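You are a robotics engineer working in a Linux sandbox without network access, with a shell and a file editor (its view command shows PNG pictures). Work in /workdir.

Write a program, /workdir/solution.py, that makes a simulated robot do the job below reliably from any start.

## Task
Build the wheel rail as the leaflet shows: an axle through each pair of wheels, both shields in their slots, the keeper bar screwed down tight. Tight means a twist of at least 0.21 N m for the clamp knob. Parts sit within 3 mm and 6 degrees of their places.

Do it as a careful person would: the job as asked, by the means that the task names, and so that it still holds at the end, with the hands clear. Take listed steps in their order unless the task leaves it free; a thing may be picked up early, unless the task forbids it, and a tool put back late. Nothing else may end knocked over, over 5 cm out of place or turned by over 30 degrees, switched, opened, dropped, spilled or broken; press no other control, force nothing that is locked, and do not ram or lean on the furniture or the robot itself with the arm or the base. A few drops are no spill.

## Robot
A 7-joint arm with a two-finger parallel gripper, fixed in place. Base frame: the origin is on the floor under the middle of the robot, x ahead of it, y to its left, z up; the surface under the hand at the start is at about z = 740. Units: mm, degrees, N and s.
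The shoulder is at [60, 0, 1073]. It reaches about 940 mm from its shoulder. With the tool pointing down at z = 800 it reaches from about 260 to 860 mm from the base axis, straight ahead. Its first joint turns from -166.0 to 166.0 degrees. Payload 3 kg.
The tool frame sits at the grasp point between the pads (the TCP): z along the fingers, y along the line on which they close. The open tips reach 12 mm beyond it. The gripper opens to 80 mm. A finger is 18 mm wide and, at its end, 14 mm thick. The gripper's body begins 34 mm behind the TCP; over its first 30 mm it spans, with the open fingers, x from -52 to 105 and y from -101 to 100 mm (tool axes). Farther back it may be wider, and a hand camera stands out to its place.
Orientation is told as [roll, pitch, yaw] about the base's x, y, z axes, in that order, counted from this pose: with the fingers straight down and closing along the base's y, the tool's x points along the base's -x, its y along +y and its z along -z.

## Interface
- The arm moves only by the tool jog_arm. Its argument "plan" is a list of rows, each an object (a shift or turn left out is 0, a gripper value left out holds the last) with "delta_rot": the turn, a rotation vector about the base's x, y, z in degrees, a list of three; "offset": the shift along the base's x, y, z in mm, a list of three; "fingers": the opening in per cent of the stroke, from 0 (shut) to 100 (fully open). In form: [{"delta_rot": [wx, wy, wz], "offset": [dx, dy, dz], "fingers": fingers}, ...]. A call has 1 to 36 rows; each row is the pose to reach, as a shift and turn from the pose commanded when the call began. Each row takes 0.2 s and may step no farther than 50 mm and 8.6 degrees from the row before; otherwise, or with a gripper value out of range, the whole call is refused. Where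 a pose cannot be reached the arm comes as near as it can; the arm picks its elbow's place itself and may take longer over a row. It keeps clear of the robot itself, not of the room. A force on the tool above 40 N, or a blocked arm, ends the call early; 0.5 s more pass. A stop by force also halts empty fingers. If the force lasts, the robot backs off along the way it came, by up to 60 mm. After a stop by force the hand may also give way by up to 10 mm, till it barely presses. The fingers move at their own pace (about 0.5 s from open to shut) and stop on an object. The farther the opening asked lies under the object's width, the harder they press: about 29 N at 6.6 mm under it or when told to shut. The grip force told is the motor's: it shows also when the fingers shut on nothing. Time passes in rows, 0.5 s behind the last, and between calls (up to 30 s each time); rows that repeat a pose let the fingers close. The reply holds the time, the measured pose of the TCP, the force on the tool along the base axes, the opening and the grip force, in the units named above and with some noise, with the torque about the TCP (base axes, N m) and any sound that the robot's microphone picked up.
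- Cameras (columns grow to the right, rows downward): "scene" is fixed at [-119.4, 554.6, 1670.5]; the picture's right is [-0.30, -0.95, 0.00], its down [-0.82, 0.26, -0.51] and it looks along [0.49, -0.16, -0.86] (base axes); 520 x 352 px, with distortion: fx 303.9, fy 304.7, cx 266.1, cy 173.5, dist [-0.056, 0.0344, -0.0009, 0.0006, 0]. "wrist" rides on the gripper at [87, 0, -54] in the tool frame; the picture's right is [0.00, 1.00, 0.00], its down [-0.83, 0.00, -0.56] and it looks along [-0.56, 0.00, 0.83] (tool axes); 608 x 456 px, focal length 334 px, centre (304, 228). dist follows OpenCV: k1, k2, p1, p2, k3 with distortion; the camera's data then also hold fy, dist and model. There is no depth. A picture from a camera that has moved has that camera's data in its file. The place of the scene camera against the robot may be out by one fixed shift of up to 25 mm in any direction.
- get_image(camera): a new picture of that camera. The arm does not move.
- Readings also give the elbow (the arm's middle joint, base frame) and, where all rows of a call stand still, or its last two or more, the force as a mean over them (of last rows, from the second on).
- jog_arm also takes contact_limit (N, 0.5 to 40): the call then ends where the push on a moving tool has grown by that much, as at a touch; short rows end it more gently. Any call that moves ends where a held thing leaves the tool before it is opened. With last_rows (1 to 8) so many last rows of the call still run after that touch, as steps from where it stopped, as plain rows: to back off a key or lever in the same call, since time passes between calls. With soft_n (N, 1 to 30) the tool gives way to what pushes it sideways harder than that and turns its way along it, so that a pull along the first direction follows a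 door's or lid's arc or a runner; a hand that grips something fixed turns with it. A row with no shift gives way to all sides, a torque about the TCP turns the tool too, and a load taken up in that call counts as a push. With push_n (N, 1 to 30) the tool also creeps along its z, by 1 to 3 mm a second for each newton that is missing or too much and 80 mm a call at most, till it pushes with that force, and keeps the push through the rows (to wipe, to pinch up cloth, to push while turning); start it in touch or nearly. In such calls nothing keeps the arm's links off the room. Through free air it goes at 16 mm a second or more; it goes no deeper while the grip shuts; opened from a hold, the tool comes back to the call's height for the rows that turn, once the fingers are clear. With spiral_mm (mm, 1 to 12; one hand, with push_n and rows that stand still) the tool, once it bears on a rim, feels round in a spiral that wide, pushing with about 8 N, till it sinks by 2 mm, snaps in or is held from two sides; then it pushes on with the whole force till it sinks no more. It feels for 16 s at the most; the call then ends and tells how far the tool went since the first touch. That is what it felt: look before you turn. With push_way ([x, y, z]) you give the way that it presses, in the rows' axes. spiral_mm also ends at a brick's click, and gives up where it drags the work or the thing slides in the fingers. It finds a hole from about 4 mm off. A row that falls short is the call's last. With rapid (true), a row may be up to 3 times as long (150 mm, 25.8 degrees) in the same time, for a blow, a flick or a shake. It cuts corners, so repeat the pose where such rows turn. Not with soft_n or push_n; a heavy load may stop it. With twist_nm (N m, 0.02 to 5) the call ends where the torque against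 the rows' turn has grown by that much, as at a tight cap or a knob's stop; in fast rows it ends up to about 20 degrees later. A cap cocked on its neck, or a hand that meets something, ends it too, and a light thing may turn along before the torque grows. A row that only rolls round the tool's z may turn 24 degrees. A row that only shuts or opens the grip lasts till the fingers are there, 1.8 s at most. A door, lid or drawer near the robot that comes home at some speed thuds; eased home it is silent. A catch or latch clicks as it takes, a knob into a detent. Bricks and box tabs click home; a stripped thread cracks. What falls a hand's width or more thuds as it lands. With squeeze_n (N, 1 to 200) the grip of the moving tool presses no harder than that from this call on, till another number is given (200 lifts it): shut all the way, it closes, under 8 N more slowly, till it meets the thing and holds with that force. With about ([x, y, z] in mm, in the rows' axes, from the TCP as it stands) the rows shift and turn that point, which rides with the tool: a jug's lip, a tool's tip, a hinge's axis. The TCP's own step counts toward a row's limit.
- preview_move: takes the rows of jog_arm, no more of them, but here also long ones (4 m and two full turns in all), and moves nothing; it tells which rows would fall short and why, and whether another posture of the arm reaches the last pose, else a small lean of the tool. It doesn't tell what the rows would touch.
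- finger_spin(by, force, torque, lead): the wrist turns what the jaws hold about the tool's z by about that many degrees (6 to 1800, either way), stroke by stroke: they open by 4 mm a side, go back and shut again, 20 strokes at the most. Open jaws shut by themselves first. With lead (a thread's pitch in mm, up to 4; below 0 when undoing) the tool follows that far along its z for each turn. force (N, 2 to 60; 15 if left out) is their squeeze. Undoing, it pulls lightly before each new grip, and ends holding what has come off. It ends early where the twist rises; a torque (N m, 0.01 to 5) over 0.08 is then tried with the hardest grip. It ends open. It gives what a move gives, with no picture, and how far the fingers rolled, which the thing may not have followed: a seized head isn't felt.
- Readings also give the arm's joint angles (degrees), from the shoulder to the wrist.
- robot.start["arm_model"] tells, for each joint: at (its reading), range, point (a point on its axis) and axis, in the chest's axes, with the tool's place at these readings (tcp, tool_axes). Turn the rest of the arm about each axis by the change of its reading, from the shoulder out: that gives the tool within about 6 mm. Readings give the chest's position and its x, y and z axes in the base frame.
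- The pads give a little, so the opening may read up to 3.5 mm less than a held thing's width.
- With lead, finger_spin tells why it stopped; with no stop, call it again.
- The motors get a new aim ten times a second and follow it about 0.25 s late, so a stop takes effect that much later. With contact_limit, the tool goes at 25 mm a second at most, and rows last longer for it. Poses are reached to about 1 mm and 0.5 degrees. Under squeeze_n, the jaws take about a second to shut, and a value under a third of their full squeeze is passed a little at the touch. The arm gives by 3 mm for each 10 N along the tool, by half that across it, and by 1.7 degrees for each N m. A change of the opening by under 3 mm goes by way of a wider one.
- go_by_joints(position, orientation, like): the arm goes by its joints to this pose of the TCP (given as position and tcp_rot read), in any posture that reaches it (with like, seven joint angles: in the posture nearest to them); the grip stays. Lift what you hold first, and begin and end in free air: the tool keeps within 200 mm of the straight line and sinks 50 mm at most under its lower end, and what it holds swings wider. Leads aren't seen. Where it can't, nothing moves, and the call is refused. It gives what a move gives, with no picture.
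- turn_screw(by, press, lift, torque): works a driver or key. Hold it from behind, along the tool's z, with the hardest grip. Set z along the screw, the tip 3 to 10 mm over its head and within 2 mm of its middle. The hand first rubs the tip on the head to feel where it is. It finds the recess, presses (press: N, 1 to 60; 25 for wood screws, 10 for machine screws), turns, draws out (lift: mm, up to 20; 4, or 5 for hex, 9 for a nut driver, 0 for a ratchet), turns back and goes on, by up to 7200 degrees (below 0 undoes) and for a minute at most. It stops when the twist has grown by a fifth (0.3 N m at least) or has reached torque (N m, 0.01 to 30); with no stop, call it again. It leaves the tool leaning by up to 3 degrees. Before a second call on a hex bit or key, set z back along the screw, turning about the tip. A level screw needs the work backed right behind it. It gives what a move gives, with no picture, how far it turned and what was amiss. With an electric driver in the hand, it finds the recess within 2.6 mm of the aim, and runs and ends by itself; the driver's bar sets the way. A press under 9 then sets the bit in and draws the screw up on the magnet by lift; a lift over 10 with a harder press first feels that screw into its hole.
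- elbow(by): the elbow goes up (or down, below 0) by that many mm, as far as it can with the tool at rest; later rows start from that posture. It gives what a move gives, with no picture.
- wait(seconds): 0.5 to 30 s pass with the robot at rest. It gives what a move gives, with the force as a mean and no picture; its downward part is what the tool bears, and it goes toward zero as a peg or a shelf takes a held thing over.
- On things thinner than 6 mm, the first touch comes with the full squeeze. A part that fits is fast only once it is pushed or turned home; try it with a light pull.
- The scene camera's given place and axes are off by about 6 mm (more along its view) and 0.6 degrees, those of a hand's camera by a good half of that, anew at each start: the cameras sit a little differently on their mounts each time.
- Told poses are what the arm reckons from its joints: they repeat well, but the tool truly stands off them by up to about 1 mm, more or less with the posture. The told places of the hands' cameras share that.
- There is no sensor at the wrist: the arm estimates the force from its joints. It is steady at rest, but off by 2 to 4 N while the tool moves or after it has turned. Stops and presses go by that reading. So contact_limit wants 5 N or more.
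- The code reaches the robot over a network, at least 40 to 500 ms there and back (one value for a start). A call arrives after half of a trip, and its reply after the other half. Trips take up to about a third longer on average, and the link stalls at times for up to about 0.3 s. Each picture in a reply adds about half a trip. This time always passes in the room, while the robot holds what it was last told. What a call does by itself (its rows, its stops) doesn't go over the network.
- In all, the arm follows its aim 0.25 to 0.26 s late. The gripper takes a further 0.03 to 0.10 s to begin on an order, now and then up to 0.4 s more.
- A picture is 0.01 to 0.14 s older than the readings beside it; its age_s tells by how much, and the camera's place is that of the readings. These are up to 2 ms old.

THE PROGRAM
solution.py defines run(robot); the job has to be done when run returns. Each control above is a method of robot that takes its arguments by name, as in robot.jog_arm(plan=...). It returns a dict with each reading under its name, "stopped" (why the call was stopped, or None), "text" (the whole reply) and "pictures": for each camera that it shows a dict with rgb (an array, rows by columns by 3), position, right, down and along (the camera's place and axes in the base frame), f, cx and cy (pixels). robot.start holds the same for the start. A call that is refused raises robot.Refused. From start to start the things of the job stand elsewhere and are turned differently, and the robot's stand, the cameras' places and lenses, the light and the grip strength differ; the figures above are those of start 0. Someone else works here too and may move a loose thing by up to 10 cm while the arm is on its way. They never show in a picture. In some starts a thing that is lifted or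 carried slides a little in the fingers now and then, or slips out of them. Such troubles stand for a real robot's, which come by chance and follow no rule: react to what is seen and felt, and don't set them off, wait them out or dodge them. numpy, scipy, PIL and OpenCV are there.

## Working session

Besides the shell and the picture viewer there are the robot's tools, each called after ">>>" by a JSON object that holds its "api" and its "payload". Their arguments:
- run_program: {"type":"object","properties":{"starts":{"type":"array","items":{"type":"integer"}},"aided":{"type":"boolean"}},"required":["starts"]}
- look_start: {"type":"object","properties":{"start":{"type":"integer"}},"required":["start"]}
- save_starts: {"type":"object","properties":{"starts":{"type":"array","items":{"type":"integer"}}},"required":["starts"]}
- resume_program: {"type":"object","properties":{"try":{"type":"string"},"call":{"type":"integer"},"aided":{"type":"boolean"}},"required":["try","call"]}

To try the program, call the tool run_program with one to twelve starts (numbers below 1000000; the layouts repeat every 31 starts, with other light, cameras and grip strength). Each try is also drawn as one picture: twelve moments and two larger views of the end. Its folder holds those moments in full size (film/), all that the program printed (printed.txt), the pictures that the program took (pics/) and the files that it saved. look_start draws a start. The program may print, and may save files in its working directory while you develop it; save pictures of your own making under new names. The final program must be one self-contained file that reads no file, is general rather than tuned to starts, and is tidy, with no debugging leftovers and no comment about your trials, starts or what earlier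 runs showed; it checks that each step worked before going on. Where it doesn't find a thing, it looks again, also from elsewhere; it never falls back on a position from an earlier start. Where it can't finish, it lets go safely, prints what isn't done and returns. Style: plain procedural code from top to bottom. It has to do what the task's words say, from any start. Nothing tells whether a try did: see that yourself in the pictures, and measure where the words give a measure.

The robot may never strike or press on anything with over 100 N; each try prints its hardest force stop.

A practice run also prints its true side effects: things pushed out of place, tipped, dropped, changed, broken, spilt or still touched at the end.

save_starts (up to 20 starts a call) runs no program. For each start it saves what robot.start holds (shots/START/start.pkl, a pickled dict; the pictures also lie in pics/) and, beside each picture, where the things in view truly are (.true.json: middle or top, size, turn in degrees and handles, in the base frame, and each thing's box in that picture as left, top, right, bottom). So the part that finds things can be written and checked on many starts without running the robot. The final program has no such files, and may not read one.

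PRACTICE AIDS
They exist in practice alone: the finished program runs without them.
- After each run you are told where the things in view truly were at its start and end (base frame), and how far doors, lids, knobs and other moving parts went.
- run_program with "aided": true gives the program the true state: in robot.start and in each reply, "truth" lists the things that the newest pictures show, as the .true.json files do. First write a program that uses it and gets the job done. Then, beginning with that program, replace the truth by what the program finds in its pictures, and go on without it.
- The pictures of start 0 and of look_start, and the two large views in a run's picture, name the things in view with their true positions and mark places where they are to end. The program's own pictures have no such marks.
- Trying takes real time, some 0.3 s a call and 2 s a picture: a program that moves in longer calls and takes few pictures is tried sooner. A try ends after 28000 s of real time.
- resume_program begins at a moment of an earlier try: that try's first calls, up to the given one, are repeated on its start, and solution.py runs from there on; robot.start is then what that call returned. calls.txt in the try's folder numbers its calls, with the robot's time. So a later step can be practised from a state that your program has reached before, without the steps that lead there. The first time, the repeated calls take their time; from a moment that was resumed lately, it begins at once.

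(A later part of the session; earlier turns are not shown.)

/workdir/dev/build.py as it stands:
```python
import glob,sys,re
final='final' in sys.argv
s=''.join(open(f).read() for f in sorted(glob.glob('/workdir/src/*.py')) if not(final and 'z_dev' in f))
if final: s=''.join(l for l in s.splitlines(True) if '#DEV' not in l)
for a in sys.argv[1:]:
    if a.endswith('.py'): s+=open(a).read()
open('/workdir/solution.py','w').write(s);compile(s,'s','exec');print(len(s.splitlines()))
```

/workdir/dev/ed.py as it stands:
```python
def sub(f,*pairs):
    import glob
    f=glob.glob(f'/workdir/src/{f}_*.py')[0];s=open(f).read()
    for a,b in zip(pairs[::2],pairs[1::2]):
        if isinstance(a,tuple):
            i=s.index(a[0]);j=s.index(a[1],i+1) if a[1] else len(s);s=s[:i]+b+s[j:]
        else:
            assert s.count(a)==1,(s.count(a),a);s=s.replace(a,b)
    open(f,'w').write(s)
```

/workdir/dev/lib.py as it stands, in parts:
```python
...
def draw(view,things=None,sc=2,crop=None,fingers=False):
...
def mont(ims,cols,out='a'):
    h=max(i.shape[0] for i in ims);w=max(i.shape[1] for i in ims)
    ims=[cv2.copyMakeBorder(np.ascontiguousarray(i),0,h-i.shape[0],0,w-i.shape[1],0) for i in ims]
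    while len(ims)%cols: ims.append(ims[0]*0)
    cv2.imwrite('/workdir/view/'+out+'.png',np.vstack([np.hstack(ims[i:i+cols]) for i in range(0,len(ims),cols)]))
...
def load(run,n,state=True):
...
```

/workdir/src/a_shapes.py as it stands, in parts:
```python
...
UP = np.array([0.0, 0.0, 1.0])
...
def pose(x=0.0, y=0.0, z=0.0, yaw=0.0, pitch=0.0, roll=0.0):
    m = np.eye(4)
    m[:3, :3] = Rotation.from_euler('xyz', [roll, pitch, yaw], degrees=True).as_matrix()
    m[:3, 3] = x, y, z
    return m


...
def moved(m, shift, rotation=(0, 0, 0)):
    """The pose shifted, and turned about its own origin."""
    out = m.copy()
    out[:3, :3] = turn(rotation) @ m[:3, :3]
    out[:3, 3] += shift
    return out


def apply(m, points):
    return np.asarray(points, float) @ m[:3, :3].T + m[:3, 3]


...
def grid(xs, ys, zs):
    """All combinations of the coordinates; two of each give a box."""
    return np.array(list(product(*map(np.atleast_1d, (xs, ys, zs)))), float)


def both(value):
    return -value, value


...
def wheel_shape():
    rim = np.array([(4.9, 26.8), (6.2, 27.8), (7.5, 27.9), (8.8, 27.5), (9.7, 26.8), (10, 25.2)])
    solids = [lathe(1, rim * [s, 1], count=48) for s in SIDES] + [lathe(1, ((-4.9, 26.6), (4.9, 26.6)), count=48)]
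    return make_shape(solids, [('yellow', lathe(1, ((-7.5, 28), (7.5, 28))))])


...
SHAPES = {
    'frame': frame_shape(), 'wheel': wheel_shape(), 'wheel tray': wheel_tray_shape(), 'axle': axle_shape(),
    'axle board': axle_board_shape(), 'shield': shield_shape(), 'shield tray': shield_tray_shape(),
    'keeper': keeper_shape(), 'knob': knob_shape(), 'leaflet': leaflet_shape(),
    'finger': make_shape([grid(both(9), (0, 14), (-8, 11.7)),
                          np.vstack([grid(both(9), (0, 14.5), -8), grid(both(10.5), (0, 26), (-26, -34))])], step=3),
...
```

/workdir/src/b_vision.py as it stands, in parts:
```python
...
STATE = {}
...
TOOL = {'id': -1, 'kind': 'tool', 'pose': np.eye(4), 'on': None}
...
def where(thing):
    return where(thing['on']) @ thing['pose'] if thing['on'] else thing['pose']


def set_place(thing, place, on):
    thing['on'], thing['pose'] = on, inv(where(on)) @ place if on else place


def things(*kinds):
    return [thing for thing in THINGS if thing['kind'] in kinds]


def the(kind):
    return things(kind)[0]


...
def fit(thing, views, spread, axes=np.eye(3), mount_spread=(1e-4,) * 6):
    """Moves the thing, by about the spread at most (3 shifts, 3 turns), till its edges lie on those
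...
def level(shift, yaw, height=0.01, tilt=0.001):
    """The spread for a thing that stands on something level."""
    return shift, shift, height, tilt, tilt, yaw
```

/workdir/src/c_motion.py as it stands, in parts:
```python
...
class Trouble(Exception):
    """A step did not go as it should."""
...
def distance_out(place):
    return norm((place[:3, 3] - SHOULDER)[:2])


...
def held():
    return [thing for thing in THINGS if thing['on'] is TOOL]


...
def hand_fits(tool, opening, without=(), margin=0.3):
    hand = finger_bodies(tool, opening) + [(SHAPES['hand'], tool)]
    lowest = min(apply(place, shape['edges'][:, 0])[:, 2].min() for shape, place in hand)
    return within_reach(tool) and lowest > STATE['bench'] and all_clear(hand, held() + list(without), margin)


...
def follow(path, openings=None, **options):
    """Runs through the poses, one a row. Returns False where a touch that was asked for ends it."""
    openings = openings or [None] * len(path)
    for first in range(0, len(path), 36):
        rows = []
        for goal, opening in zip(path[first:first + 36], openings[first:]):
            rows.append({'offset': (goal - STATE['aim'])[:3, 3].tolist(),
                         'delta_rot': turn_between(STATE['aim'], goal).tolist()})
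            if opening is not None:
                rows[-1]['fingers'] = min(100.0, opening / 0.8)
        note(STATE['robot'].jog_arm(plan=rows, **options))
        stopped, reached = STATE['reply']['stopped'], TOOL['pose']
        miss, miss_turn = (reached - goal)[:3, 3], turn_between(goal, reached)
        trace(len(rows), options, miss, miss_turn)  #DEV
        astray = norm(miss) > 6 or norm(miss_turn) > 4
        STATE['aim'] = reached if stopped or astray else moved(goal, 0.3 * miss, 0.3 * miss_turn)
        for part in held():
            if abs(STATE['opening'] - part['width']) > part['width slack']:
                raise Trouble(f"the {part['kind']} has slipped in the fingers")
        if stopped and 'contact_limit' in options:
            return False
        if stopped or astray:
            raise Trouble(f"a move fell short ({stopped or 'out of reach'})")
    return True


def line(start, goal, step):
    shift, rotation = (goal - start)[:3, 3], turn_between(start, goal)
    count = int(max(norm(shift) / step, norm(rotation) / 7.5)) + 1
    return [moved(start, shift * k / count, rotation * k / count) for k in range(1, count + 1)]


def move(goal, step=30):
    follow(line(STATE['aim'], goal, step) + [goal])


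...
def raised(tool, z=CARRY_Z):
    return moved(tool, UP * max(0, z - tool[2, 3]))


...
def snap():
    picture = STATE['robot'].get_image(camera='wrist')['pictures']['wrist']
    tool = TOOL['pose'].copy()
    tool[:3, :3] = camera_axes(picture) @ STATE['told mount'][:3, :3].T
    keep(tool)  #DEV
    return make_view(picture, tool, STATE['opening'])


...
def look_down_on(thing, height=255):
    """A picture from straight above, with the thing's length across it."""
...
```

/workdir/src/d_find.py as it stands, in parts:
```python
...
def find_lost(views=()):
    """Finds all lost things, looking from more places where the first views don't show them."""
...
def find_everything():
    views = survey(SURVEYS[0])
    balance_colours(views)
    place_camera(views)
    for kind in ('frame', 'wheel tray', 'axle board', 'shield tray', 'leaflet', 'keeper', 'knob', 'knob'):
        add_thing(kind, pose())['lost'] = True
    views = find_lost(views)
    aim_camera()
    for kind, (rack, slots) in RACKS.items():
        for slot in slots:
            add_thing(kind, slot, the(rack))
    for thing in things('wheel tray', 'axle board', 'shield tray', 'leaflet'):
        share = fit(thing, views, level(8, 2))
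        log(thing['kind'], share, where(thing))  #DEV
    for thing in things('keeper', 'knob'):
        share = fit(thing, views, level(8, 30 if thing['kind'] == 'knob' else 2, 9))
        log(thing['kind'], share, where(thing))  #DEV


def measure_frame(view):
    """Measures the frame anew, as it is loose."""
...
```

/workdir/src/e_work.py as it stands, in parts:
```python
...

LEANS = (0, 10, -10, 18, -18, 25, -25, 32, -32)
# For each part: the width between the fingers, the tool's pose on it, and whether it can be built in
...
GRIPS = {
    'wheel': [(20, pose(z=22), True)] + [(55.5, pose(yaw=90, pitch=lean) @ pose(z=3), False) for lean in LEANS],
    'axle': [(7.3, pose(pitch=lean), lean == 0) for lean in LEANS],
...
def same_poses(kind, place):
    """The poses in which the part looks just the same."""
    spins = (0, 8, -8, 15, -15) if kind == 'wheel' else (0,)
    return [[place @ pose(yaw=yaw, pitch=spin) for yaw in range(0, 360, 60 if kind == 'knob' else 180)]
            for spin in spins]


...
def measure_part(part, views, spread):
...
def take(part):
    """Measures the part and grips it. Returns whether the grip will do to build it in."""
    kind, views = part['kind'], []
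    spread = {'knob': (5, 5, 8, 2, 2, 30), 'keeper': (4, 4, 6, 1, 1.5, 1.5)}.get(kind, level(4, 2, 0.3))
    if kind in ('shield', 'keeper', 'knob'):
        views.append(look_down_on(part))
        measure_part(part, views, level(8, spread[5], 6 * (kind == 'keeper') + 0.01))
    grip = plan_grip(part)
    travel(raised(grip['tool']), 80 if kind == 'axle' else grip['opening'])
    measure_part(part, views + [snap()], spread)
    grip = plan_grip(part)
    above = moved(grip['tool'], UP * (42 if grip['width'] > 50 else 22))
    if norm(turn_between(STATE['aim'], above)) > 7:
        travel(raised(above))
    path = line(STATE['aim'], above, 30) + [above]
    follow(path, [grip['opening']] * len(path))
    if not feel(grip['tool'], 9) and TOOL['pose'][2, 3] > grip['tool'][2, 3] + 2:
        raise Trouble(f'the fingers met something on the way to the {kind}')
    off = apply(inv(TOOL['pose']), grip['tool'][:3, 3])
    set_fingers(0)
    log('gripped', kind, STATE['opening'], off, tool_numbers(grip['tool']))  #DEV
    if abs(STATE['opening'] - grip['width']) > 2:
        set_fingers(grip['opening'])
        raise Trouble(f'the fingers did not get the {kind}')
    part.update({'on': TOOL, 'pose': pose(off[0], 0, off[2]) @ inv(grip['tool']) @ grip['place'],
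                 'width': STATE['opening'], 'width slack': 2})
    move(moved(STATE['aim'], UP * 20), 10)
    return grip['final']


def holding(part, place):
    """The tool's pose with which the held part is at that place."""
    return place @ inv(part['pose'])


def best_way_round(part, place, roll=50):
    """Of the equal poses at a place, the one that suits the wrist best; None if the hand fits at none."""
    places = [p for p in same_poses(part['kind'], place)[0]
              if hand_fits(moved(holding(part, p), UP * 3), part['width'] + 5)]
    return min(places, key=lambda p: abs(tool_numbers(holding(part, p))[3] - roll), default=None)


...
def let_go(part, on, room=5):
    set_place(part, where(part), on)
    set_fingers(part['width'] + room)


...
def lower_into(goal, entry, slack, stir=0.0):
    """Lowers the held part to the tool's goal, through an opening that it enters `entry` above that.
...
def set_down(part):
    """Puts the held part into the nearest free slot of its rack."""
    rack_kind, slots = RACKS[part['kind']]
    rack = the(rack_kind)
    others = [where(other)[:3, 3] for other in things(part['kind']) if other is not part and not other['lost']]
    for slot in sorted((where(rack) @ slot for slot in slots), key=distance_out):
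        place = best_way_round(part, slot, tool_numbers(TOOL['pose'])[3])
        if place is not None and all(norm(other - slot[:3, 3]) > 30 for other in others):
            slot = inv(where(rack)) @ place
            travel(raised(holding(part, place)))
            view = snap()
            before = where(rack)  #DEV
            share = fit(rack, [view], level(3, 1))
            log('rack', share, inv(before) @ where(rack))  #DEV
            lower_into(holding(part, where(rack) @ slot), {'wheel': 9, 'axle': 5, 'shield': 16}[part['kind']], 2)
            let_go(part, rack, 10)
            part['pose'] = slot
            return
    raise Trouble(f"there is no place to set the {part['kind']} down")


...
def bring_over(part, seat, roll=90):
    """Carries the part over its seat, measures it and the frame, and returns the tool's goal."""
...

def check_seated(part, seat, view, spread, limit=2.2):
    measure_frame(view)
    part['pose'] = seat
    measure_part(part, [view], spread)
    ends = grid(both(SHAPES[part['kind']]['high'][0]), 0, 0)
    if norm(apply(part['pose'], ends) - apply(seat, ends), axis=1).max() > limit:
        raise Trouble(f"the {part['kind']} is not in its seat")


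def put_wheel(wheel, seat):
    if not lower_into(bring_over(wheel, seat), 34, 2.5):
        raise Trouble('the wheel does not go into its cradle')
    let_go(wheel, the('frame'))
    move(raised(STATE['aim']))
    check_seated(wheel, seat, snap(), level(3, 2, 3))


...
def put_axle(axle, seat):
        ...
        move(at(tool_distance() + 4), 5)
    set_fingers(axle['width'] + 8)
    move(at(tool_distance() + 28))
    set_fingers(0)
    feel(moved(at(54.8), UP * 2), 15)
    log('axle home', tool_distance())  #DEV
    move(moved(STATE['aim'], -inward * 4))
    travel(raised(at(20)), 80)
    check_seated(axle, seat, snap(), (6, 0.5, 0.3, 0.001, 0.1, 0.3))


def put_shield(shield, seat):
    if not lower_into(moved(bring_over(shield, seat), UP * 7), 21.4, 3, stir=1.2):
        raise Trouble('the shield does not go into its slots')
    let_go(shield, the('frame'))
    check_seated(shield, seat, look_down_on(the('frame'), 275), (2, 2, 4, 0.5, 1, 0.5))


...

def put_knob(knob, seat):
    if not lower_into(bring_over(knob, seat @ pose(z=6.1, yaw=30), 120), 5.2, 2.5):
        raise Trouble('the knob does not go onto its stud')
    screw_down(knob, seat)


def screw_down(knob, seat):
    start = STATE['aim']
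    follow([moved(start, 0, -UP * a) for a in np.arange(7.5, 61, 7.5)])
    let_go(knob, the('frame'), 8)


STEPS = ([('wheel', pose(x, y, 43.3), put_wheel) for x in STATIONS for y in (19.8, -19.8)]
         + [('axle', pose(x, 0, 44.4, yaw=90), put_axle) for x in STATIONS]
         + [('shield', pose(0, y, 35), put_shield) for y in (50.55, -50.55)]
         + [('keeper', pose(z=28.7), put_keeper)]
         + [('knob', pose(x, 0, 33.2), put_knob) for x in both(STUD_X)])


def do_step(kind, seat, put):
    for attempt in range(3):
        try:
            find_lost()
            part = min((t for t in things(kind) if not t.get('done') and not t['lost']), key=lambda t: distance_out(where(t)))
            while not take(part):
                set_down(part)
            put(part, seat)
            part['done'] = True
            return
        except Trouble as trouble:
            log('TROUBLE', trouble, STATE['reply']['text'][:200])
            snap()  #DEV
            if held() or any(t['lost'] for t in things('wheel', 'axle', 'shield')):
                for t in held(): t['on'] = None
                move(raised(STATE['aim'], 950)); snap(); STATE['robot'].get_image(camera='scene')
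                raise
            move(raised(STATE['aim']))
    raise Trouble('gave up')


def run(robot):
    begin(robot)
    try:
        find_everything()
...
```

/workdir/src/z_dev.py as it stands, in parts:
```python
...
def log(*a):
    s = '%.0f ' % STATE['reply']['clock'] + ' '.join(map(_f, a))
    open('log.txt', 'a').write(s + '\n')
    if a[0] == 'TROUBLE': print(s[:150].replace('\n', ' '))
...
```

View /workdir/view/a.png

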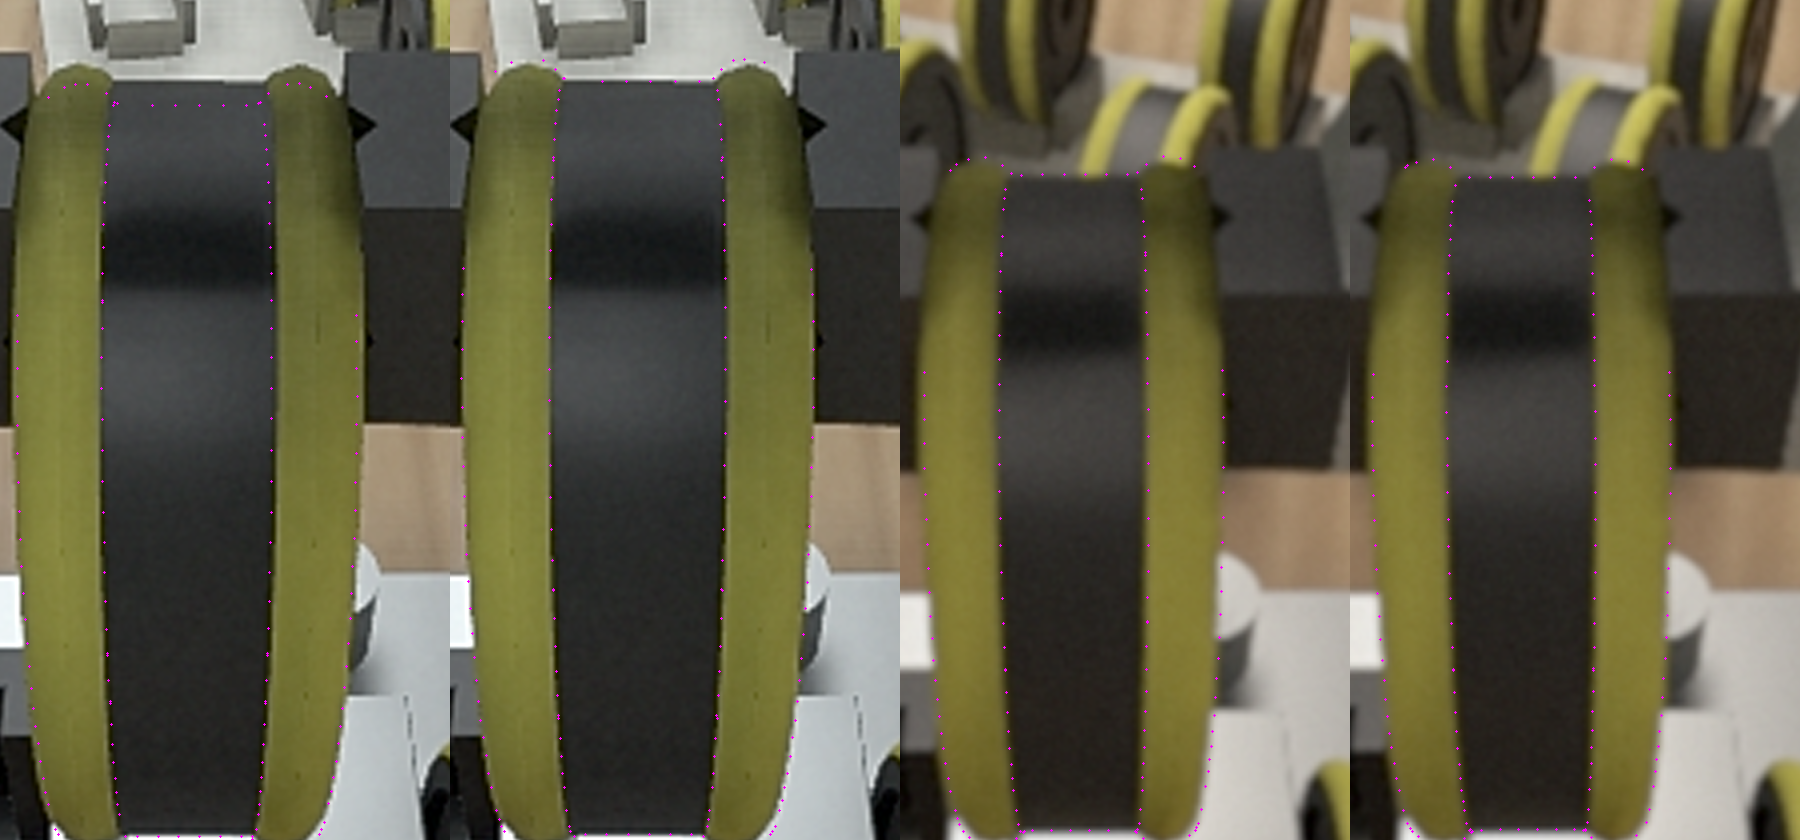

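```bash
cd /workdir && cat > /tmp/e.py <<'E'
exec(open('dev/ed.py').read())
sub('a','((-4.9, 26.6), (4.9, 26.6))','((-4.9, 26.75), (4.9, 26.75))')
sub('c',"""        stopped, reached = STATE['reply']['stopped'], TOOL['pose']
""","""        if 'left the tool' in (STATE['reply']['stopped'] or '') and not held():
            STATE['aim'] = TOOL['pose']
            return follow(path[first:], openings[first:], **options)
        stopped, reached = STATE['reply']['stopped'], TOOL['pose']
""")
sub('d',"""    for thing in things('wheel tray', 'axle board', 'shield tray', 'leaflet'):
""","""    for thing in things('wheel tray', 'axle board', 'shield tray', 'leaflet'):
        thing['pose'][2, 3] = STATE['bench']
""")
sub('e',"(20, pose(z=22), True)","(20, pose(z=20.5), True)",
"""    part.update({'on': TOOL,""","""    part['rest'] = part['on'], part['pose']
    part.update({'on': TOOL,""",
('def check_seated','def put_wheel'),'''def check_seated(part, seat, view, spread):
    measure_frame(view)
    part['pose'] = seat
    part['rest'] = part['on'], seat
    measure_part(part, [view], spread)
    ends = grid(both(SHAPES[part['kind']]['high'][0]), 0, 0)
    if abs(apply(part['pose'], ends) - apply(seat, ends)).max() > 2.8:
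        raise Trouble(f"the {part['kind']} is not in its seat")
    part['pose'] = seat


''',
"""    check_seated(axle, seat, snap(), (6, 0.5, 0.3, 0.001, 0.1, 0.3))
""","""    view = snap()
    measure_frame(view)
    axle['pose'] = seat
    log('axle seen', fit(axle, [view], (6, 0.5, 0.3, 0.001, 0.1, 0.3), home[:3, :3]), axle['pose'])  #DEV
    axle['pose'] = seat
""",
"lower_into(moved(bring_over(shield, seat), UP * 7), 21.4","lower_into(bring_over(shield, seat @ pose(z=7)), 21.4",
('def put_knob','STEPS = '),'''def put_knob(knob, seat):
    if not lower_into(bring_over(knob, seat @ pose(z=6.1, yaw=30), 120), 5.2, 2.5):
        raise Trouble('the knob does not go onto its stud')
    screw_down(knob, seat)


def screw_down(knob, seat):
    """Turns the knob home in sixths of a turn, as wider strokes would meet the keeper's leg.
    It is tight when it stands against the full grip, so that its lobes force the jaws apart."""
    frame = the('frame')
    start = moved(STATE['aim'], UP * 0.3)
    gap = (where(knob) - where(frame) @ seat)[2, 3]
    set_place(knob, where(knob), frame)

    def at(stroke, angle):
        return moved(start, -UP * PITCH * min(stroke / 6, gap), -UP * angle)

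    def new_grip(stroke):
        return [at(stroke, angle) for angle in (60, 60, 40, 20, 0, 0, 0)], [0] + [37] * 5 + [0]

    follow(line(start, at(0, 60), 1))
    free_strokes = 3 * int((gap - 1) / PITCH * 2)
    for stroke in range(1, free_strokes, 3):
        path, openings = new_grip(stroke + 1)
        follow(3 * (path + [at(stroke + 1, angle) for angle in (20, 40, 60)]), 3 * (openings + [0] * 3))
        log('spun', stroke, STATE['opening'])  #DEV
    snap()  #DEV
    for stroke in range(free_strokes + 1, free_strokes + 25):
        follow(*new_grip(stroke))
        for angle in (20, 40, 60):
            before = STATE['opening']
            follow([at(stroke, angle - rest) for rest in (13, 6, 0)])
            log('turned', stroke, angle, STATE['opening'], STATE['reply']['torque'][2])  #DEV
            if STATE['opening'] > max(before, knob['width'] + 1.2):
                let_go(knob, frame, 12)
                log('released', STATE['reply']['torque'][2])  #DEV
                check_seated(knob, seat @ pose(yaw=30 - angle + 20), look_down_on(knob, 200), level(1, 30, 4))
                return
    raise Trouble('the knob does not get tight')


''',
"LEANS = (","PITCH = 1.0\nLEANS = (",
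"""    places = [p for p in same_poses(part['kind'], place)[0]
              if hand_fits(moved(holding(part, p), UP * 3), part['width'] + 5)]""",
"""    places = [p for p in (place, place @ pose(yaw=180))
              if hand_fits(moved(holding(part, p), UP * 3), part['width'] + 5)]""",
('def do_step','def run'),'''def do_step(kind, seat, put):
    for attempt in range(4):
        try:
            find_lost()
            part = min((t for t in things(kind) if not t.get('done') and not t['lost']), key=lambda t: distance_out(where(t)))
            while not take(part):
                set_down(part)
            put(part, seat)
            part['done'] = True
            return
        except Trouble as trouble:
            log('TROUBLE', trouble, TOOL['pose'], STATE['opening'], STATE['reply']['stopped'])
            snap()  #DEV
            if held() and STATE['opening'] < 1:
                part['on'], part['pose'] = part['rest']
            if held() or any(t['lost'] for t in things('wheel', 'axle', 'shield')):
                for t in held(): t['on'] = None
                move(raised(STATE['aim'], 950)); snap(); STATE['robot'].get_image(camera='scene')
                raise
            move(raised(STATE['aim']))
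    raise Trouble('gave up')


''',
"""    if abs(apply(part['pose'], ends)""","""    if part['kind'] == 'knob': ends *= 0
    if abs(apply(part['pose'], ends)""")
E
python /tmp/e.py && python dev/build.py
```

```text
1198
```

>>> {"api": "run_program", "payload": {"starts": [19,9,13,0]}}

```text
start 19: the program ran to its end; ended at 435 s after 289 calls; force stops 0; side effects: keeper bar is still touched; picture: runs/014_start19/film.png
truly, at the start (base frame, mm): wheel rail frame middle [507.0, 417.0, 764.0], turned -46.0 degrees; rail wheel middle [197.0, 690.0, 779.0], turned -39.0 degrees; rail wheel middle [265.0, 634.0, 779.0], turned -39.0 degrees; rail wheel middle [237.0, 738.0, 779.0], turned -39.0 degrees; rail wheel middle [305.0, 682.0, 779.0], turned -39.0 degrees; rail wheel middle [276.0, 786.0, 779.0], turned -39.0 degrees; rail wheel middle [344.0, 731.0, 779.0], turned -39.0 degrees; rail wheel middle [315.0, 834.0, 779.0], turned -39.0 degrees; rail wheel middle [383.0, 779.0, 779.0], turned -39.0 degrees; steel axle middle [690.0, 235.0, 766.0], turned -48.0 degrees; steel axle middle [719.0, 203.0, 766.0], turned -48.0 degrees; steel axle middle [749.0, 170.0, 766.0], turned -48.0 degrees; steel axle middle [778.0, 137.0, 766.0], turned -48.0 degrees; side shield middle [325.0, 309.0, 768.0], turned -49.0 degrees; side shield middle [357.0, 337.0, 768.0], turned -49.0 degrees; keeper bar middle [390.0, 366.0, 764.0], turned -49.0 degrees
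truly, at the end (base frame, mm): wheel rail frame middle [507.0, 417.0, 764.0], turned -46.0 degrees; rail wheel middle [426.0, 472.0, 783.0], turned -46.0 degrees; rail wheel middle [455.0, 499.0, 783.0], turned -46.0 degrees; rail wheel middle [471.0, 427.0, 783.0], turned -46.0 degrees; rail wheel middle [499.0, 453.0, 783.0], turned -46.0 degrees; rail wheel middle [516.0, 380.0, 783.0], turned -47.0 degrees; rail wheel middle [543.0, 407.0, 783.0], turned -46.0 degrees; rail wheel middle [559.0, 333.0, 783.0], turned -46.0 degrees; rail wheel middle [587.0, 361.0, 783.0], turned -46.0 degrees; steel axle middle [441.0, 486.0, 784.0], turned -46.0 degrees; steel axle middle [484.0, 440.0, 784.0], turned -46.0 degrees; steel axle middle [529.0, 393.0, 784.0], turned -46.0 degrees; side shield middle [544.0, 452.0, 775.0], turned -46.0 degrees; side shield middle [471.0, 382.0, 775.0], turned -46.0 degrees; keeper bar middle [390.0, 366.0, 933.0], turned -49.0 degrees; clamp knob middle [665.0, 33.0, 759.0], turned 115.0 degrees
433 TROUBLE the hand has no room to put the keeper in [388.9 367.0 800.6 -179.9 -0.30 -48.4] 16.00 None
FAILED the hand has no room to put the keeper in

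start 9: the program ran to its end; ended at 420 s after 257 calls; force stops 0; side effects: none; picture: runs/014_start9/film.png
truly, at the start (base frame, mm): wheel rail frame middle [692.0, -15.0, 764.0], turned -92.0 degrees; rail wheel middle [522.0, 326.0, 779.0], turned -84.0 degrees; rail wheel middle [531.0, 239.0, 779.0], turned -84.0 degrees; rail wheel middle [584.0, 332.0, 779.0], turned -84.0 degrees; rail wheel middle [593.0, 245.0, 779.0], turned -84.0 degrees; rail wheel middle [646.0, 339.0, 779.0], turned -84.0 degrees; rail wheel middle [655.0, 251.0, 779.0], turned -84.0 degrees; rail wheel middle [708.0, 345.0, 779.0], turned -84.0 degrees; rail wheel middle [716.0, 257.0, 779.0], turned -84.0 degrees; steel axle middle [725.0, -294.0, 766.0], turned -93.0 degrees; steel axle middle [724.0, -338.0, 766.0], turned -93.0 degrees; steel axle middle [722.0, -382.0, 766.0], turned -93.0 degrees; steel axle middle [720.0, -426.0, 766.0], turned -93.0 degrees; side shield middle [480.0, -33.0, 768.0], turned -93.0 degrees; side shield middle [522.0, -35.0, 768.0], turned -93.0 degrees; keeper bar middle [566.0, -38.0, 764.0], turned -93.0 degrees
truly, at the end (base frame, mm): wheel rail frame middle [692.0, -15.0, 764.0], turned -92.0 degrees; rail wheel middle [676.0, 82.0, 783.0], turned -92.0 degrees; rail wheel middle [715.0, 80.0, 783.0], turned -92.0 degrees; rail wheel middle [674.0, 17.0, 783.0], turned -92.0 degrees; rail wheel middle [713.0, 16.0, 783.0], turned -92.0 degrees; rail wheel middle [671.0, -47.0, 783.0], turned -94.0 degrees; rail wheel middle [710.0, -48.0, 783.0], turned -92.0 degrees; rail wheel middle [668.0, -110.0, 783.0], turned -92.0 degrees; rail wheel middle [707.0, -112.0, 783.0], turned -92.0 degrees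; steel axle middle [696.0, 81.0, 784.0], turned -92.0 degrees; steel axle middle [694.0, 17.0, 784.0], turned -92.0 degrees; steel axle middle [690.0, -48.0, 784.0], turned -92.0 degrees; steel axle middle [688.0, -111.0, 784.0], turned -92.0 degrees; side shield middle [743.0, -16.0, 775.0], turned -92.0 degrees; side shield middle [642.0, -13.0, 775.0], turned -92.0 degrees; keeper bar middle [566.0, -38.0, 764.0], turned -93.0 degrees
355 TROUBLE the shield has slipped in the fingers [480.6 -32.2 809.7 179.8 0.10 -93.5] 0.00 None
418 TROUBLE the shield is not where it should be [744.5 -17.9 936.0 -179.9 -26.0 177.5] 79.90 None
FAILED the shield is not where it should be

start 13: the program ran to its end; ended at 311 s after 176 calls; force stops 0; side effects: none; picture: runs/014_start13/film.png
truly, at the start (base frame, mm): wheel rail frame middle [590.0, 418.0, 764.0], turned -49.0 degrees; rail wheel middle [157.0, 607.0, 779.0], turned -40.0 degrees; rail wheel middle [224.0, 550.0, 779.0], turned -40.0 degrees; rail wheel middle [197.0, 654.0, 779.0], turned -40.0 degrees; rail wheel middle [264.0, 597.0, 779.0], turned -40.0 degrees; rail wheel middle [237.0, 701.0, 779.0], turned -40.0 degrees; rail wheel middle [304.0, 644.0, 779.0], turned -40.0 degrees; rail wheel middle [277.0, 749.0, 779.0], turned -40.0 degrees; rail wheel middle [344.0, 692.0, 779.0], turned -40.0 degrees; steel axle middle [780.0, 252.0, 766.0], turned -36.0 degrees; steel axle middle [815.0, 226.0, 766.0], turned -36.0 degrees; steel axle middle [851.0, 200.0, 766.0], turned -36.0 degrees; steel axle middle [886.0, 173.0, 766.0], turned -36.0 degrees; side shield middle [362.0, 307.0, 768.0], turned -53.0 degrees; side shield middle [396.0, 332.0, 768.0], turned -53.0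 degrees; keeper bar middle [431.0, 358.0, 764.0], turned -53.0 degrees
truly, at the end (base frame, mm): wheel rail frame middle [590.0, 418.0, 764.0], turned -49.0 degrees; rail wheel middle [512.0, 478.0, 783.0], turned -49.0 degrees; rail wheel middle [542.0, 504.0, 783.0], turned -49.0 degrees; rail wheel middle [555.0, 430.0, 783.0], turned -49.0 degrees; rail wheel middle [584.0, 456.0, 783.0], turned -49.0 degrees; rail wheel middle [597.0, 379.0, 783.0], turned -49.0 degrees; rail wheel middle [627.0, 405.0, 783.0], turned -49.0 degrees; rail wheel middle [640.0, 332.0, 783.0], turned -49.0 degrees; rail wheel middle [669.0, 357.0, 783.0], turned -49.0 degrees; steel axle middle [852.0, 198.0, 766.0], turned -37.0 degrees; steel axle middle [887.0, 172.0, 766.0], turned -37.0 degrees; side shield middle [362.0, 307.0, 768.0], turned -53.0 degrees; side shield middle [396.0, 332.0, 768.0], turned -53.0 degrees; keeper bar middle [431.0, 358.0, 764.0], turned -53.0 degrees; clamp knob middle [775.0, 149.0, 759.0], turned 41.0 degrees; clamp knob middle [727.0, 9.0, 751.0], turned 77.0 degrees
304 TROUBLE the hand cannot get at the axle [849.3 201.8 882.1 -180.0 10.3 -126.0] 79.40 None
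306 TROUBLE the hand cannot get at the axle [849.2 202.0 881.9 -180.0 10.3 -126.0] 79.40 None
308 TROUBLE the hand cannot get at the axle [849.2 202.0 881.9 -180.0 10.3 -126.0] 79.40 None
309 TROUBLE the hand cannot get at the axle [849.2 202.0 881.9 -180.0 10.3 -126.0] 79.40 None
FAILED gave up

start 0: the program ran to its end; ended at 500 s after 258 calls; force stops 0; side effects: none; picture: runs/014_start0/film.png
truly, at the start (base frame, mm): wheel rail frame middle [472.0, 481.0, 764.0], turned -40.0 degrees; rail wheel middle [56.0, 639.0, 779.0], turned -61.0 degrees; rail wheel middle [99.0, 562.0, 779.0], turned -61.0 degrees; rail wheel middle [110.0, 669.0, 779.0], turned -61.0 degrees; rail wheel middle [153.0, 593.0, 779.0], turned -61.0 degrees; rail wheel middle [164.0, 700.0, 779.0], turned -61.0 degrees; rail wheel middle [207.0, 623.0, 779.0], turned -61.0 degrees; rail wheel middle [218.0, 730.0, 779.0], turned -61.0 degrees; rail wheel middle [261.0, 653.0, 779.0], turned -61.0 degrees; steel axle middle [594.0, 249.0, 766.0], turned -43.0 degrees; steel axle middle [626.0, 219.0, 766.0], turned -43.0 degrees; steel axle middle [658.0, 189.0, 766.0], turned -43.0 degrees; steel axle middle [691.0, 159.0, 766.0], turned -43.0 degrees; side shield middle [287.0, 287.0, 768.0], turned -45.0 degrees; side shield middle [317.0, 317.0, 768.0], turned -45.0 degrees; keeper bar middle [392.0, 389.0, 759.0], turned 140.0 degrees
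truly, at the end (base frame, mm): wheel rail frame middle [472.0, 481.0, 764.0], turned -40.0 degrees; rail wheel middle [460.0, 516.0, 783.0], turned -40.0 degrees; rail wheel middle [411.0, 558.0, 783.0], turned -40.0 degrees; rail wheel middle [509.0, 475.0, 783.0], turned -40.0 degrees; rail wheel middle [386.0, 528.0, 783.0], turned -40.0 degrees; rail wheel middle [558.0, 434.0, 783.0], turned -40.0 degrees; rail wheel middle [435.0, 487.0, 783.0], turned -39.0 degrees; rail wheel middle [532.0, 404.0, 783.0], turned -40.0 degrees; rail wheel middle [484.0, 445.0, 783.0], turned -41.0 degrees; steel axle middle [399.0, 543.0, 784.0], turned -40.0 degrees; steel axle middle [448.0, 502.0, 784.0], turned -40.0 degrees; steel axle middle [496.0, 460.0, 784.0], turned -40.0 degrees; steel axle middle [545.0, 419.0, 784.0], turned -40.0 degrees; side shield middle [506.0, 519.0, 775.0], turned -40.0 degrees; side shield middle [440.0, 442.0, 775.0], turned -40.0 degrees; keeper bar middle [392.0, 389.0, 759.0], turned 140.0 degrees
483 TROUBLE the hand cannot get at the keeper [423.8 428.4 902.7 -179.8 -25.7 -130.5] 79.60 None
488 TROUBLE the hand cannot get at the keeper [424.8 428.3 903.8 -179.8 -25.7 -130.5] 79.60 None
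492 TROUBLE the hand cannot get at the keeper [424.5 429.0 903.0 179.9 -26.4 -130.4] 79.60 None
497 TROUBLE the hand cannot get at the keeper [424.2 428.5 903.5 179.7 -26.0 -130.3] 79.60 None
FAILED gave up
```

```bash
cd /workdir; for s in 19 9 0; do echo == $s; grep -v '    \.' runs/014_start$s/log.txt | grep -v ' pic ' | cut -c1-130 | grep -A24 -m1 'STEP shield'; done; grep ' pic ' runs/014_start{0,9,13,19}/log.txt | awk -F: '{a[$1]=$2}END{for(k in a)print k,a[k]}'; grep -v '    \.' runs/014_start13/log.txt | grep -v ' pic ' | tail -12 | head -6
```

```text
== 19
368 ==== STEP shield [0.00 50.5 35.0 0.00 0.00 0.00]
370 part shield 0.92 0.94 [0.28 0.58 0.00 -0.00 0.00 0.14]
374 part shield 0.82 0.73 [-0.09 -0.21 0.01 -0.00 0.00 -0.02]
378 gripped shield 3.60 [-0.29 -0.20 0.59] [407.7 49.4 789.6 81.9 0.00 -0.00]
383 held shield 0.93 [0.00 -0.06 0.29] [-0.00 -0.05 0.01]
383 frame 0.87 [0.03 0.16 -0.00 -0.00 0.00 0.10]
384 entry [0.08 -0.27 -24.3 -0.01 -0.13 0.00]
390 lowered 1.20 -1.68
395 frame 0.90 [0.07 -0.01 -0.00 0.00 -0.00 -0.03]
395 part shield 0.98 1.00 [-0.06 0.50 0.03 0.24 0.03 0.03]
395 ==== STEP shield [0.00 -50.5 35.0 0.00 0.00 0.00]
397 part shield 0.84 0.78 [-0.07 0.39 0.00 -0.00 0.00 0.14]
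401 part shield 0.92 0.71 [-0.12 0.02 0.01 -0.00 0.00 -0.01]
405 gripped shield 3.60 [0.19 -0.05 -0.00] [449.4 48.7 789.6 82.6 0.00 -0.00]
409 held shield 0.99 [-0.00 -0.08 0.31] [-0.00 -0.07 -0.02]
409 frame 0.91 [-0.05 0.28 -0.00 0.00 -0.00 -0.10]
410 entry [0.32 -0.04 -24.1 -0.01 -0.05 -0.16]
416 lowered 1.20 -0.99
421 frame 0.92 [-0.01 -0.19 0.00 -0.00 0.00 0.10]
421 part shield 0.99 0.90 [0.13 0.36 -0.05 -0.17 -0.03 0.01]
421 ==== STEP keeper [0.00 0.00 28.7 0.00 0.00 0.00]
423 part keeper 0.96 1.00 [0.08 0.44 -0.59 0.00 -0.00 0.05]
427 part keeper 0.91 1.00 [-0.32 -0.04 0.08 0.08 -0.18 0.01]
431 gripped keeper 16.00 [-0.21 0.17 0.25] [493.0 48.1 780.3 83.2 -0.19 -0.06]
433 TROUBLE the hand has no room to put the keeper in [388.9 367.0 800.6 -179.9 -0.30 -48.4] 16.00 None
== 9
342 ==== STEP shield [0.00 50.5 35.0 0.00 0.00 0.00]
344 part shield 0.88 0.64 [-0.06 0.73 0.00 -0.00 0.00 -0.02]
348 part shield 0.93 0.70 [-0.08 -0.13 0.01 -0.00 0.00 -0.09]
354 gripped shield 3.30 [0.15 0.05 0.25] [421.8 -4.41 789.4 90.9 -0.00 0.00]
355 TROUBLE the shield has slipped in the fingers [480.6 -32.2 809.7 179.8 0.10 -93.5] 0.00 None
362 part shield 0.85 0.62 [1.01 -0.09 0.00 0.00 -0.00 -0.01]
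366 part shield 0.88 0.73 [0.13 -0.33 0.01 -0.00 -0.00 -0.09]
371 gripped shield 3.30 [0.06 0.05 -0.26] [421.4 -4.57 789.4 90.9 -0.00 0.00]
375 held shield 0.97 [0.00 -0.02 0.22] [-0.00 0.01 0.01]
375 frame 0.86 [-0.27 -0.16 0.00 0.00 0.00 0.03]
377 entry [0.22 0.11 -24.4 0.09 0.00 -0.21]
383 lowered 1.20 -0.82
389 frame 0.90 [0.01 0.29 -0.00 0.00 -0.00 -0.00]
389 part shield 0.99 1.00 [-0.44 0.50 0.11 0.17 0.10 0.04]
389 ==== STEP shield [0.00 -50.5 35.0 0.00 0.00 0.00]
391 part shield 0.90 0.67 [0.06 0.75 0.00 -0.00 0.00 -0.10]
395 part shield 0.91 0.68 [-0.14 -0.29 0.01 0.00 0.00 0.00]
400 gripped shield 3.30 [0.18 -0.14 0.55] [463.7 -4.33 789.4 90.8 -0.00 0.00]
404 held shield 0.99 [-0.00 0.01 0.10] [0.00 -0.11 0.02]
404 frame 0.95 [-0.03 0.10 -0.00 -0.00 -0.00 -0.06]
406 entry [0.27 0.13 -24.5 -0.01 -0.02 0.04]
412 lowered 1.20 -0.88
418 frame 0.89 [0.25 -0.04 -0.00 0.00 0.00 0.07]
418 part shield 0.99 0.46 [0.02 0.33 -0.09 0.01 -0.01 -0.02]
418 TROUBLE the shield is not where it should be [744.5 -17.9 936.0 -179.9 -26.0 177.5] 79.90 None
== 0
410 ==== STEP shield [0.00 50.5 35.0 0.00 0.00 0.00]
413 part shield 0.75 0.78 [-0.27 0.67 -0.00 -0.00 0.00 -0.04]
418 part shield 0.76 0.73 [0.03 -0.27 0.00 -0.00 0.00 -0.06]
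424 gripped shield 3.20 [0.12 0.04 0.09] [365.6 51.7 788.6 83.1 0.00 -0.00]
430 held shield 0.88 [-0.00 0.15 0.05] [0.00 0.15 0.06]
430 frame 0.58 [0.35 -0.66 -0.00 0.00 -0.00 0.00]
432 entry [-0.48 -0.56 -24.4 -0.00 0.33 0.18]
439 lowered 1.20 -1.05
445 frame 0.67 [-0.26 0.10 0.00 0.00 0.00 0.11]
445 part shield 0.96 1.00 [-0.01 0.77 0.26 0.38 -0.03 -0.00]
445 ==== STEP shield [0.00 -50.5 35.0 0.00 0.00 0.00]
449 part shield 0.73 0.83 [-0.48 0.60 0.00 -0.00 0.00 -0.02]
453 part shield 0.81 0.77 [0.02 -0.08 0.00 -0.00 -0.00 -0.04]
460 gripped shield 3.20 [0.13 -0.14 0.59] [407.5 51.1 788.6 83.8 -0.00 -0.00]
464 held shield 0.90 [-0.00 0.19 -2.77] [0.00 0.70 0.05]
464 frame 0.73 [0.26 0.48 0.00 -0.00 -0.00 -0.05]
467 entry [-0.17 0.73 -24.0 -0.00 0.18 0.03]
474 lowered 1.20 0.87
480 frame 0.67 [-0.22 -0.44 0.00 0.00 0.00 0.06]
480 part shield 0.81 0.66 [0.28 -0.02 1.04 -0.22 -0.15 -0.01]
480 ==== STEP keeper [0.00 0.00 28.7 0.00 0.00 0.00]
483 part keeper 0.86 1.00 [0.10 0.20 -0.66 0.00 -0.00 -0.02]
483 TROUBLE the hand cannot get at the keeper [423.8 428.4 902.7 -179.8 -25.7 -130.5] 79.60 None
488 part keeper 0.86 1.00 [-0.05 0.19 0.02 0.00 -0.00 -0.02]
488 TROUBLE the hand cannot get at the keeper [424.8 428.3 903.8 -179.8 -25.7 -130.5] 79.60 None
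runs/014_start13/log.txt 309   pic 44
runs/014_start19/log.txt 434   pic 63
runs/014_start9/log.txt 419   pic 58
runs/014_start0/log.txt 497   pic 61
277 frame 0.55 [-0.08 0.01 0.00 -0.00 -0.00 -0.00]
284 axle in 0 0 50.10
290 axle on 0 0 49.94
296 axle home 54.78
300 frame 0.63 [-1.07 -0.84 0.00 -0.00 -0.00 -0.02]
300 axle seen 0.25 [-32.0 4.27 44.4 0.00 0.00 90.0]
```

```bash
cd /workdir && tail -22 dev/exp1.py; tail -12 runs/008_start2/printed.txt | cut -c1-170; cat > /tmp/t.py <<'E'
exec(open('dev/lib.py').read())
ims=[]
for run,n in (('014_start19',59),('014_start0',60),('014_start13',44),('014_start9',56)):
    v=load(run,n)
    ims.append(draw(v,[],1.4))
mont(ims,2)
E
python /tmp/t.py
```

```text
    a = np.array([797.25, 203.9, 766]) + rz(-57.63) @ [-66, -12, 0]
    pick(a, tool(32.37), 24); snap('ax0')
    R = tool(FY + 90)
    move(fp(96, -92, 885), R); move(fp(96, -92, 798), hold=2); fine(fp(96, -92, 798), R); snap('ax1')
    rel([0, 0, -13.5], step=5, contact_limit=7); err('low')
    rel(F @ [0, 42, 0], step=5, contact_limit=12); err('in'); snap('ax2')
    move(fingers=16); rel(F @ [0, -48, 0]); move(fingers=0); snap('ax3')
    move(fp(96, -55, 786), step=5, contact_limit=15); err('push'); rel(F @ [0, -5, 0]); up(885); move(fp(96, 30, 885)); snap('ax4')
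    R = tool(FY + 180)
    for k, (sy, y) in enumerate(((21, 50.55), (-21, -50.55))):
        s = np.array([342.3, 285.5, 786]) + rz(-41.92) @ [0, sy, 0]
        pick(s, tool(138.08), 20)
        move(fp(0, y, 885), R); move(fp(0, y, 826), hold=2); err('hover'); fine(fp(0, y, 826), R); snap('sh%d' % k)
        rel([0, 0, -36], step=5, contact_limit=7); err('down'); move(fingers=16); up(885)
    pick(np.array([385.9, 333.8, 776]), tool(138.03), 30)
    move(fp(0, 0, 885), R); move(fp(0, 0, 822), hold=2); err('hover'); fine(fp(0, 0, 822), R); snap('ke')
    rel([0, 0, -26], step=5, contact_limit=7); err('down'); move(fingers=19); err('open'); up(885); move(fingers=80); snap('ke1')
    look(fp(150, 0, 780), FY + 90, 0, 170, 'ke2')
    look([553, 78, 755], 30, 0, 170, 'kn0')
    look([553, 78, 755], 30, -25, 170, 'kn1')
    look([553, 78, 755], 100, 15, 170, 'kn2')
    print(things('clamp knob', S['r']))
   fine [ 0.44 -0.18 -0.7 ] [-0.3   0.11  0.34]
   fine [0.04 0.22 0.1 ] [ 0.18 -0.41 -0.16]
   fine [0.24 0.22 0.3 ] [0.2  0.09 0.24]
   fine [ 0.14 -0.28 -0.1 ] [-0.29  0.11 -0.16]
STOP stopped in row 6: the force on the tool changed by as much as was asked; the commanded pose now lies on the row's line, as far along as the tool got
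down 122.5 [-1.000e-01  1.000e-01  8.007e+02] [0. 0. 0.] [0. 0. 0.] [ 0.5  0.7 -2.4] [0.02 0.07 0.09] 15.8 36.2 ["stopped in row 6: the force on the tool changed by as mu
open 123.8 [-1.000e-01  1.000e-01  8.006e+02] [ 0.   0.  -0.1] [ 0.  -0.  -0.1] [0.  0.3 0. ] [0.12 0.09 0.02] 18.7 0.0 ['mean force: [0.4, 0.14, -0.43]']
ke2 [653.7 336.5 882.8] [-0.5 -0.1 -0.4] [56.7, 40.9, -32.3, 94.6, 26.1, 52.3, -36.1]
kn0 [571.5  88.7 857.8] [-0.2  0.3 -0. ] [55.9, 22.7, -44.1, 132.4, 28.3, 34.3, -39.9]
kn1 [532.2  66.  857.2] [ 0.2 -0.5 -0. ] [34.1, 12.3, -18.4, 143.7, 88.7, 9.3, -99.7]
kn2 [544.8 124.6 848.8] [ 0.5 -0.2 -0.3] [60.3, 21.1, -41.5, 136.1, -1.4, 30.3, -78.4]
[]
```

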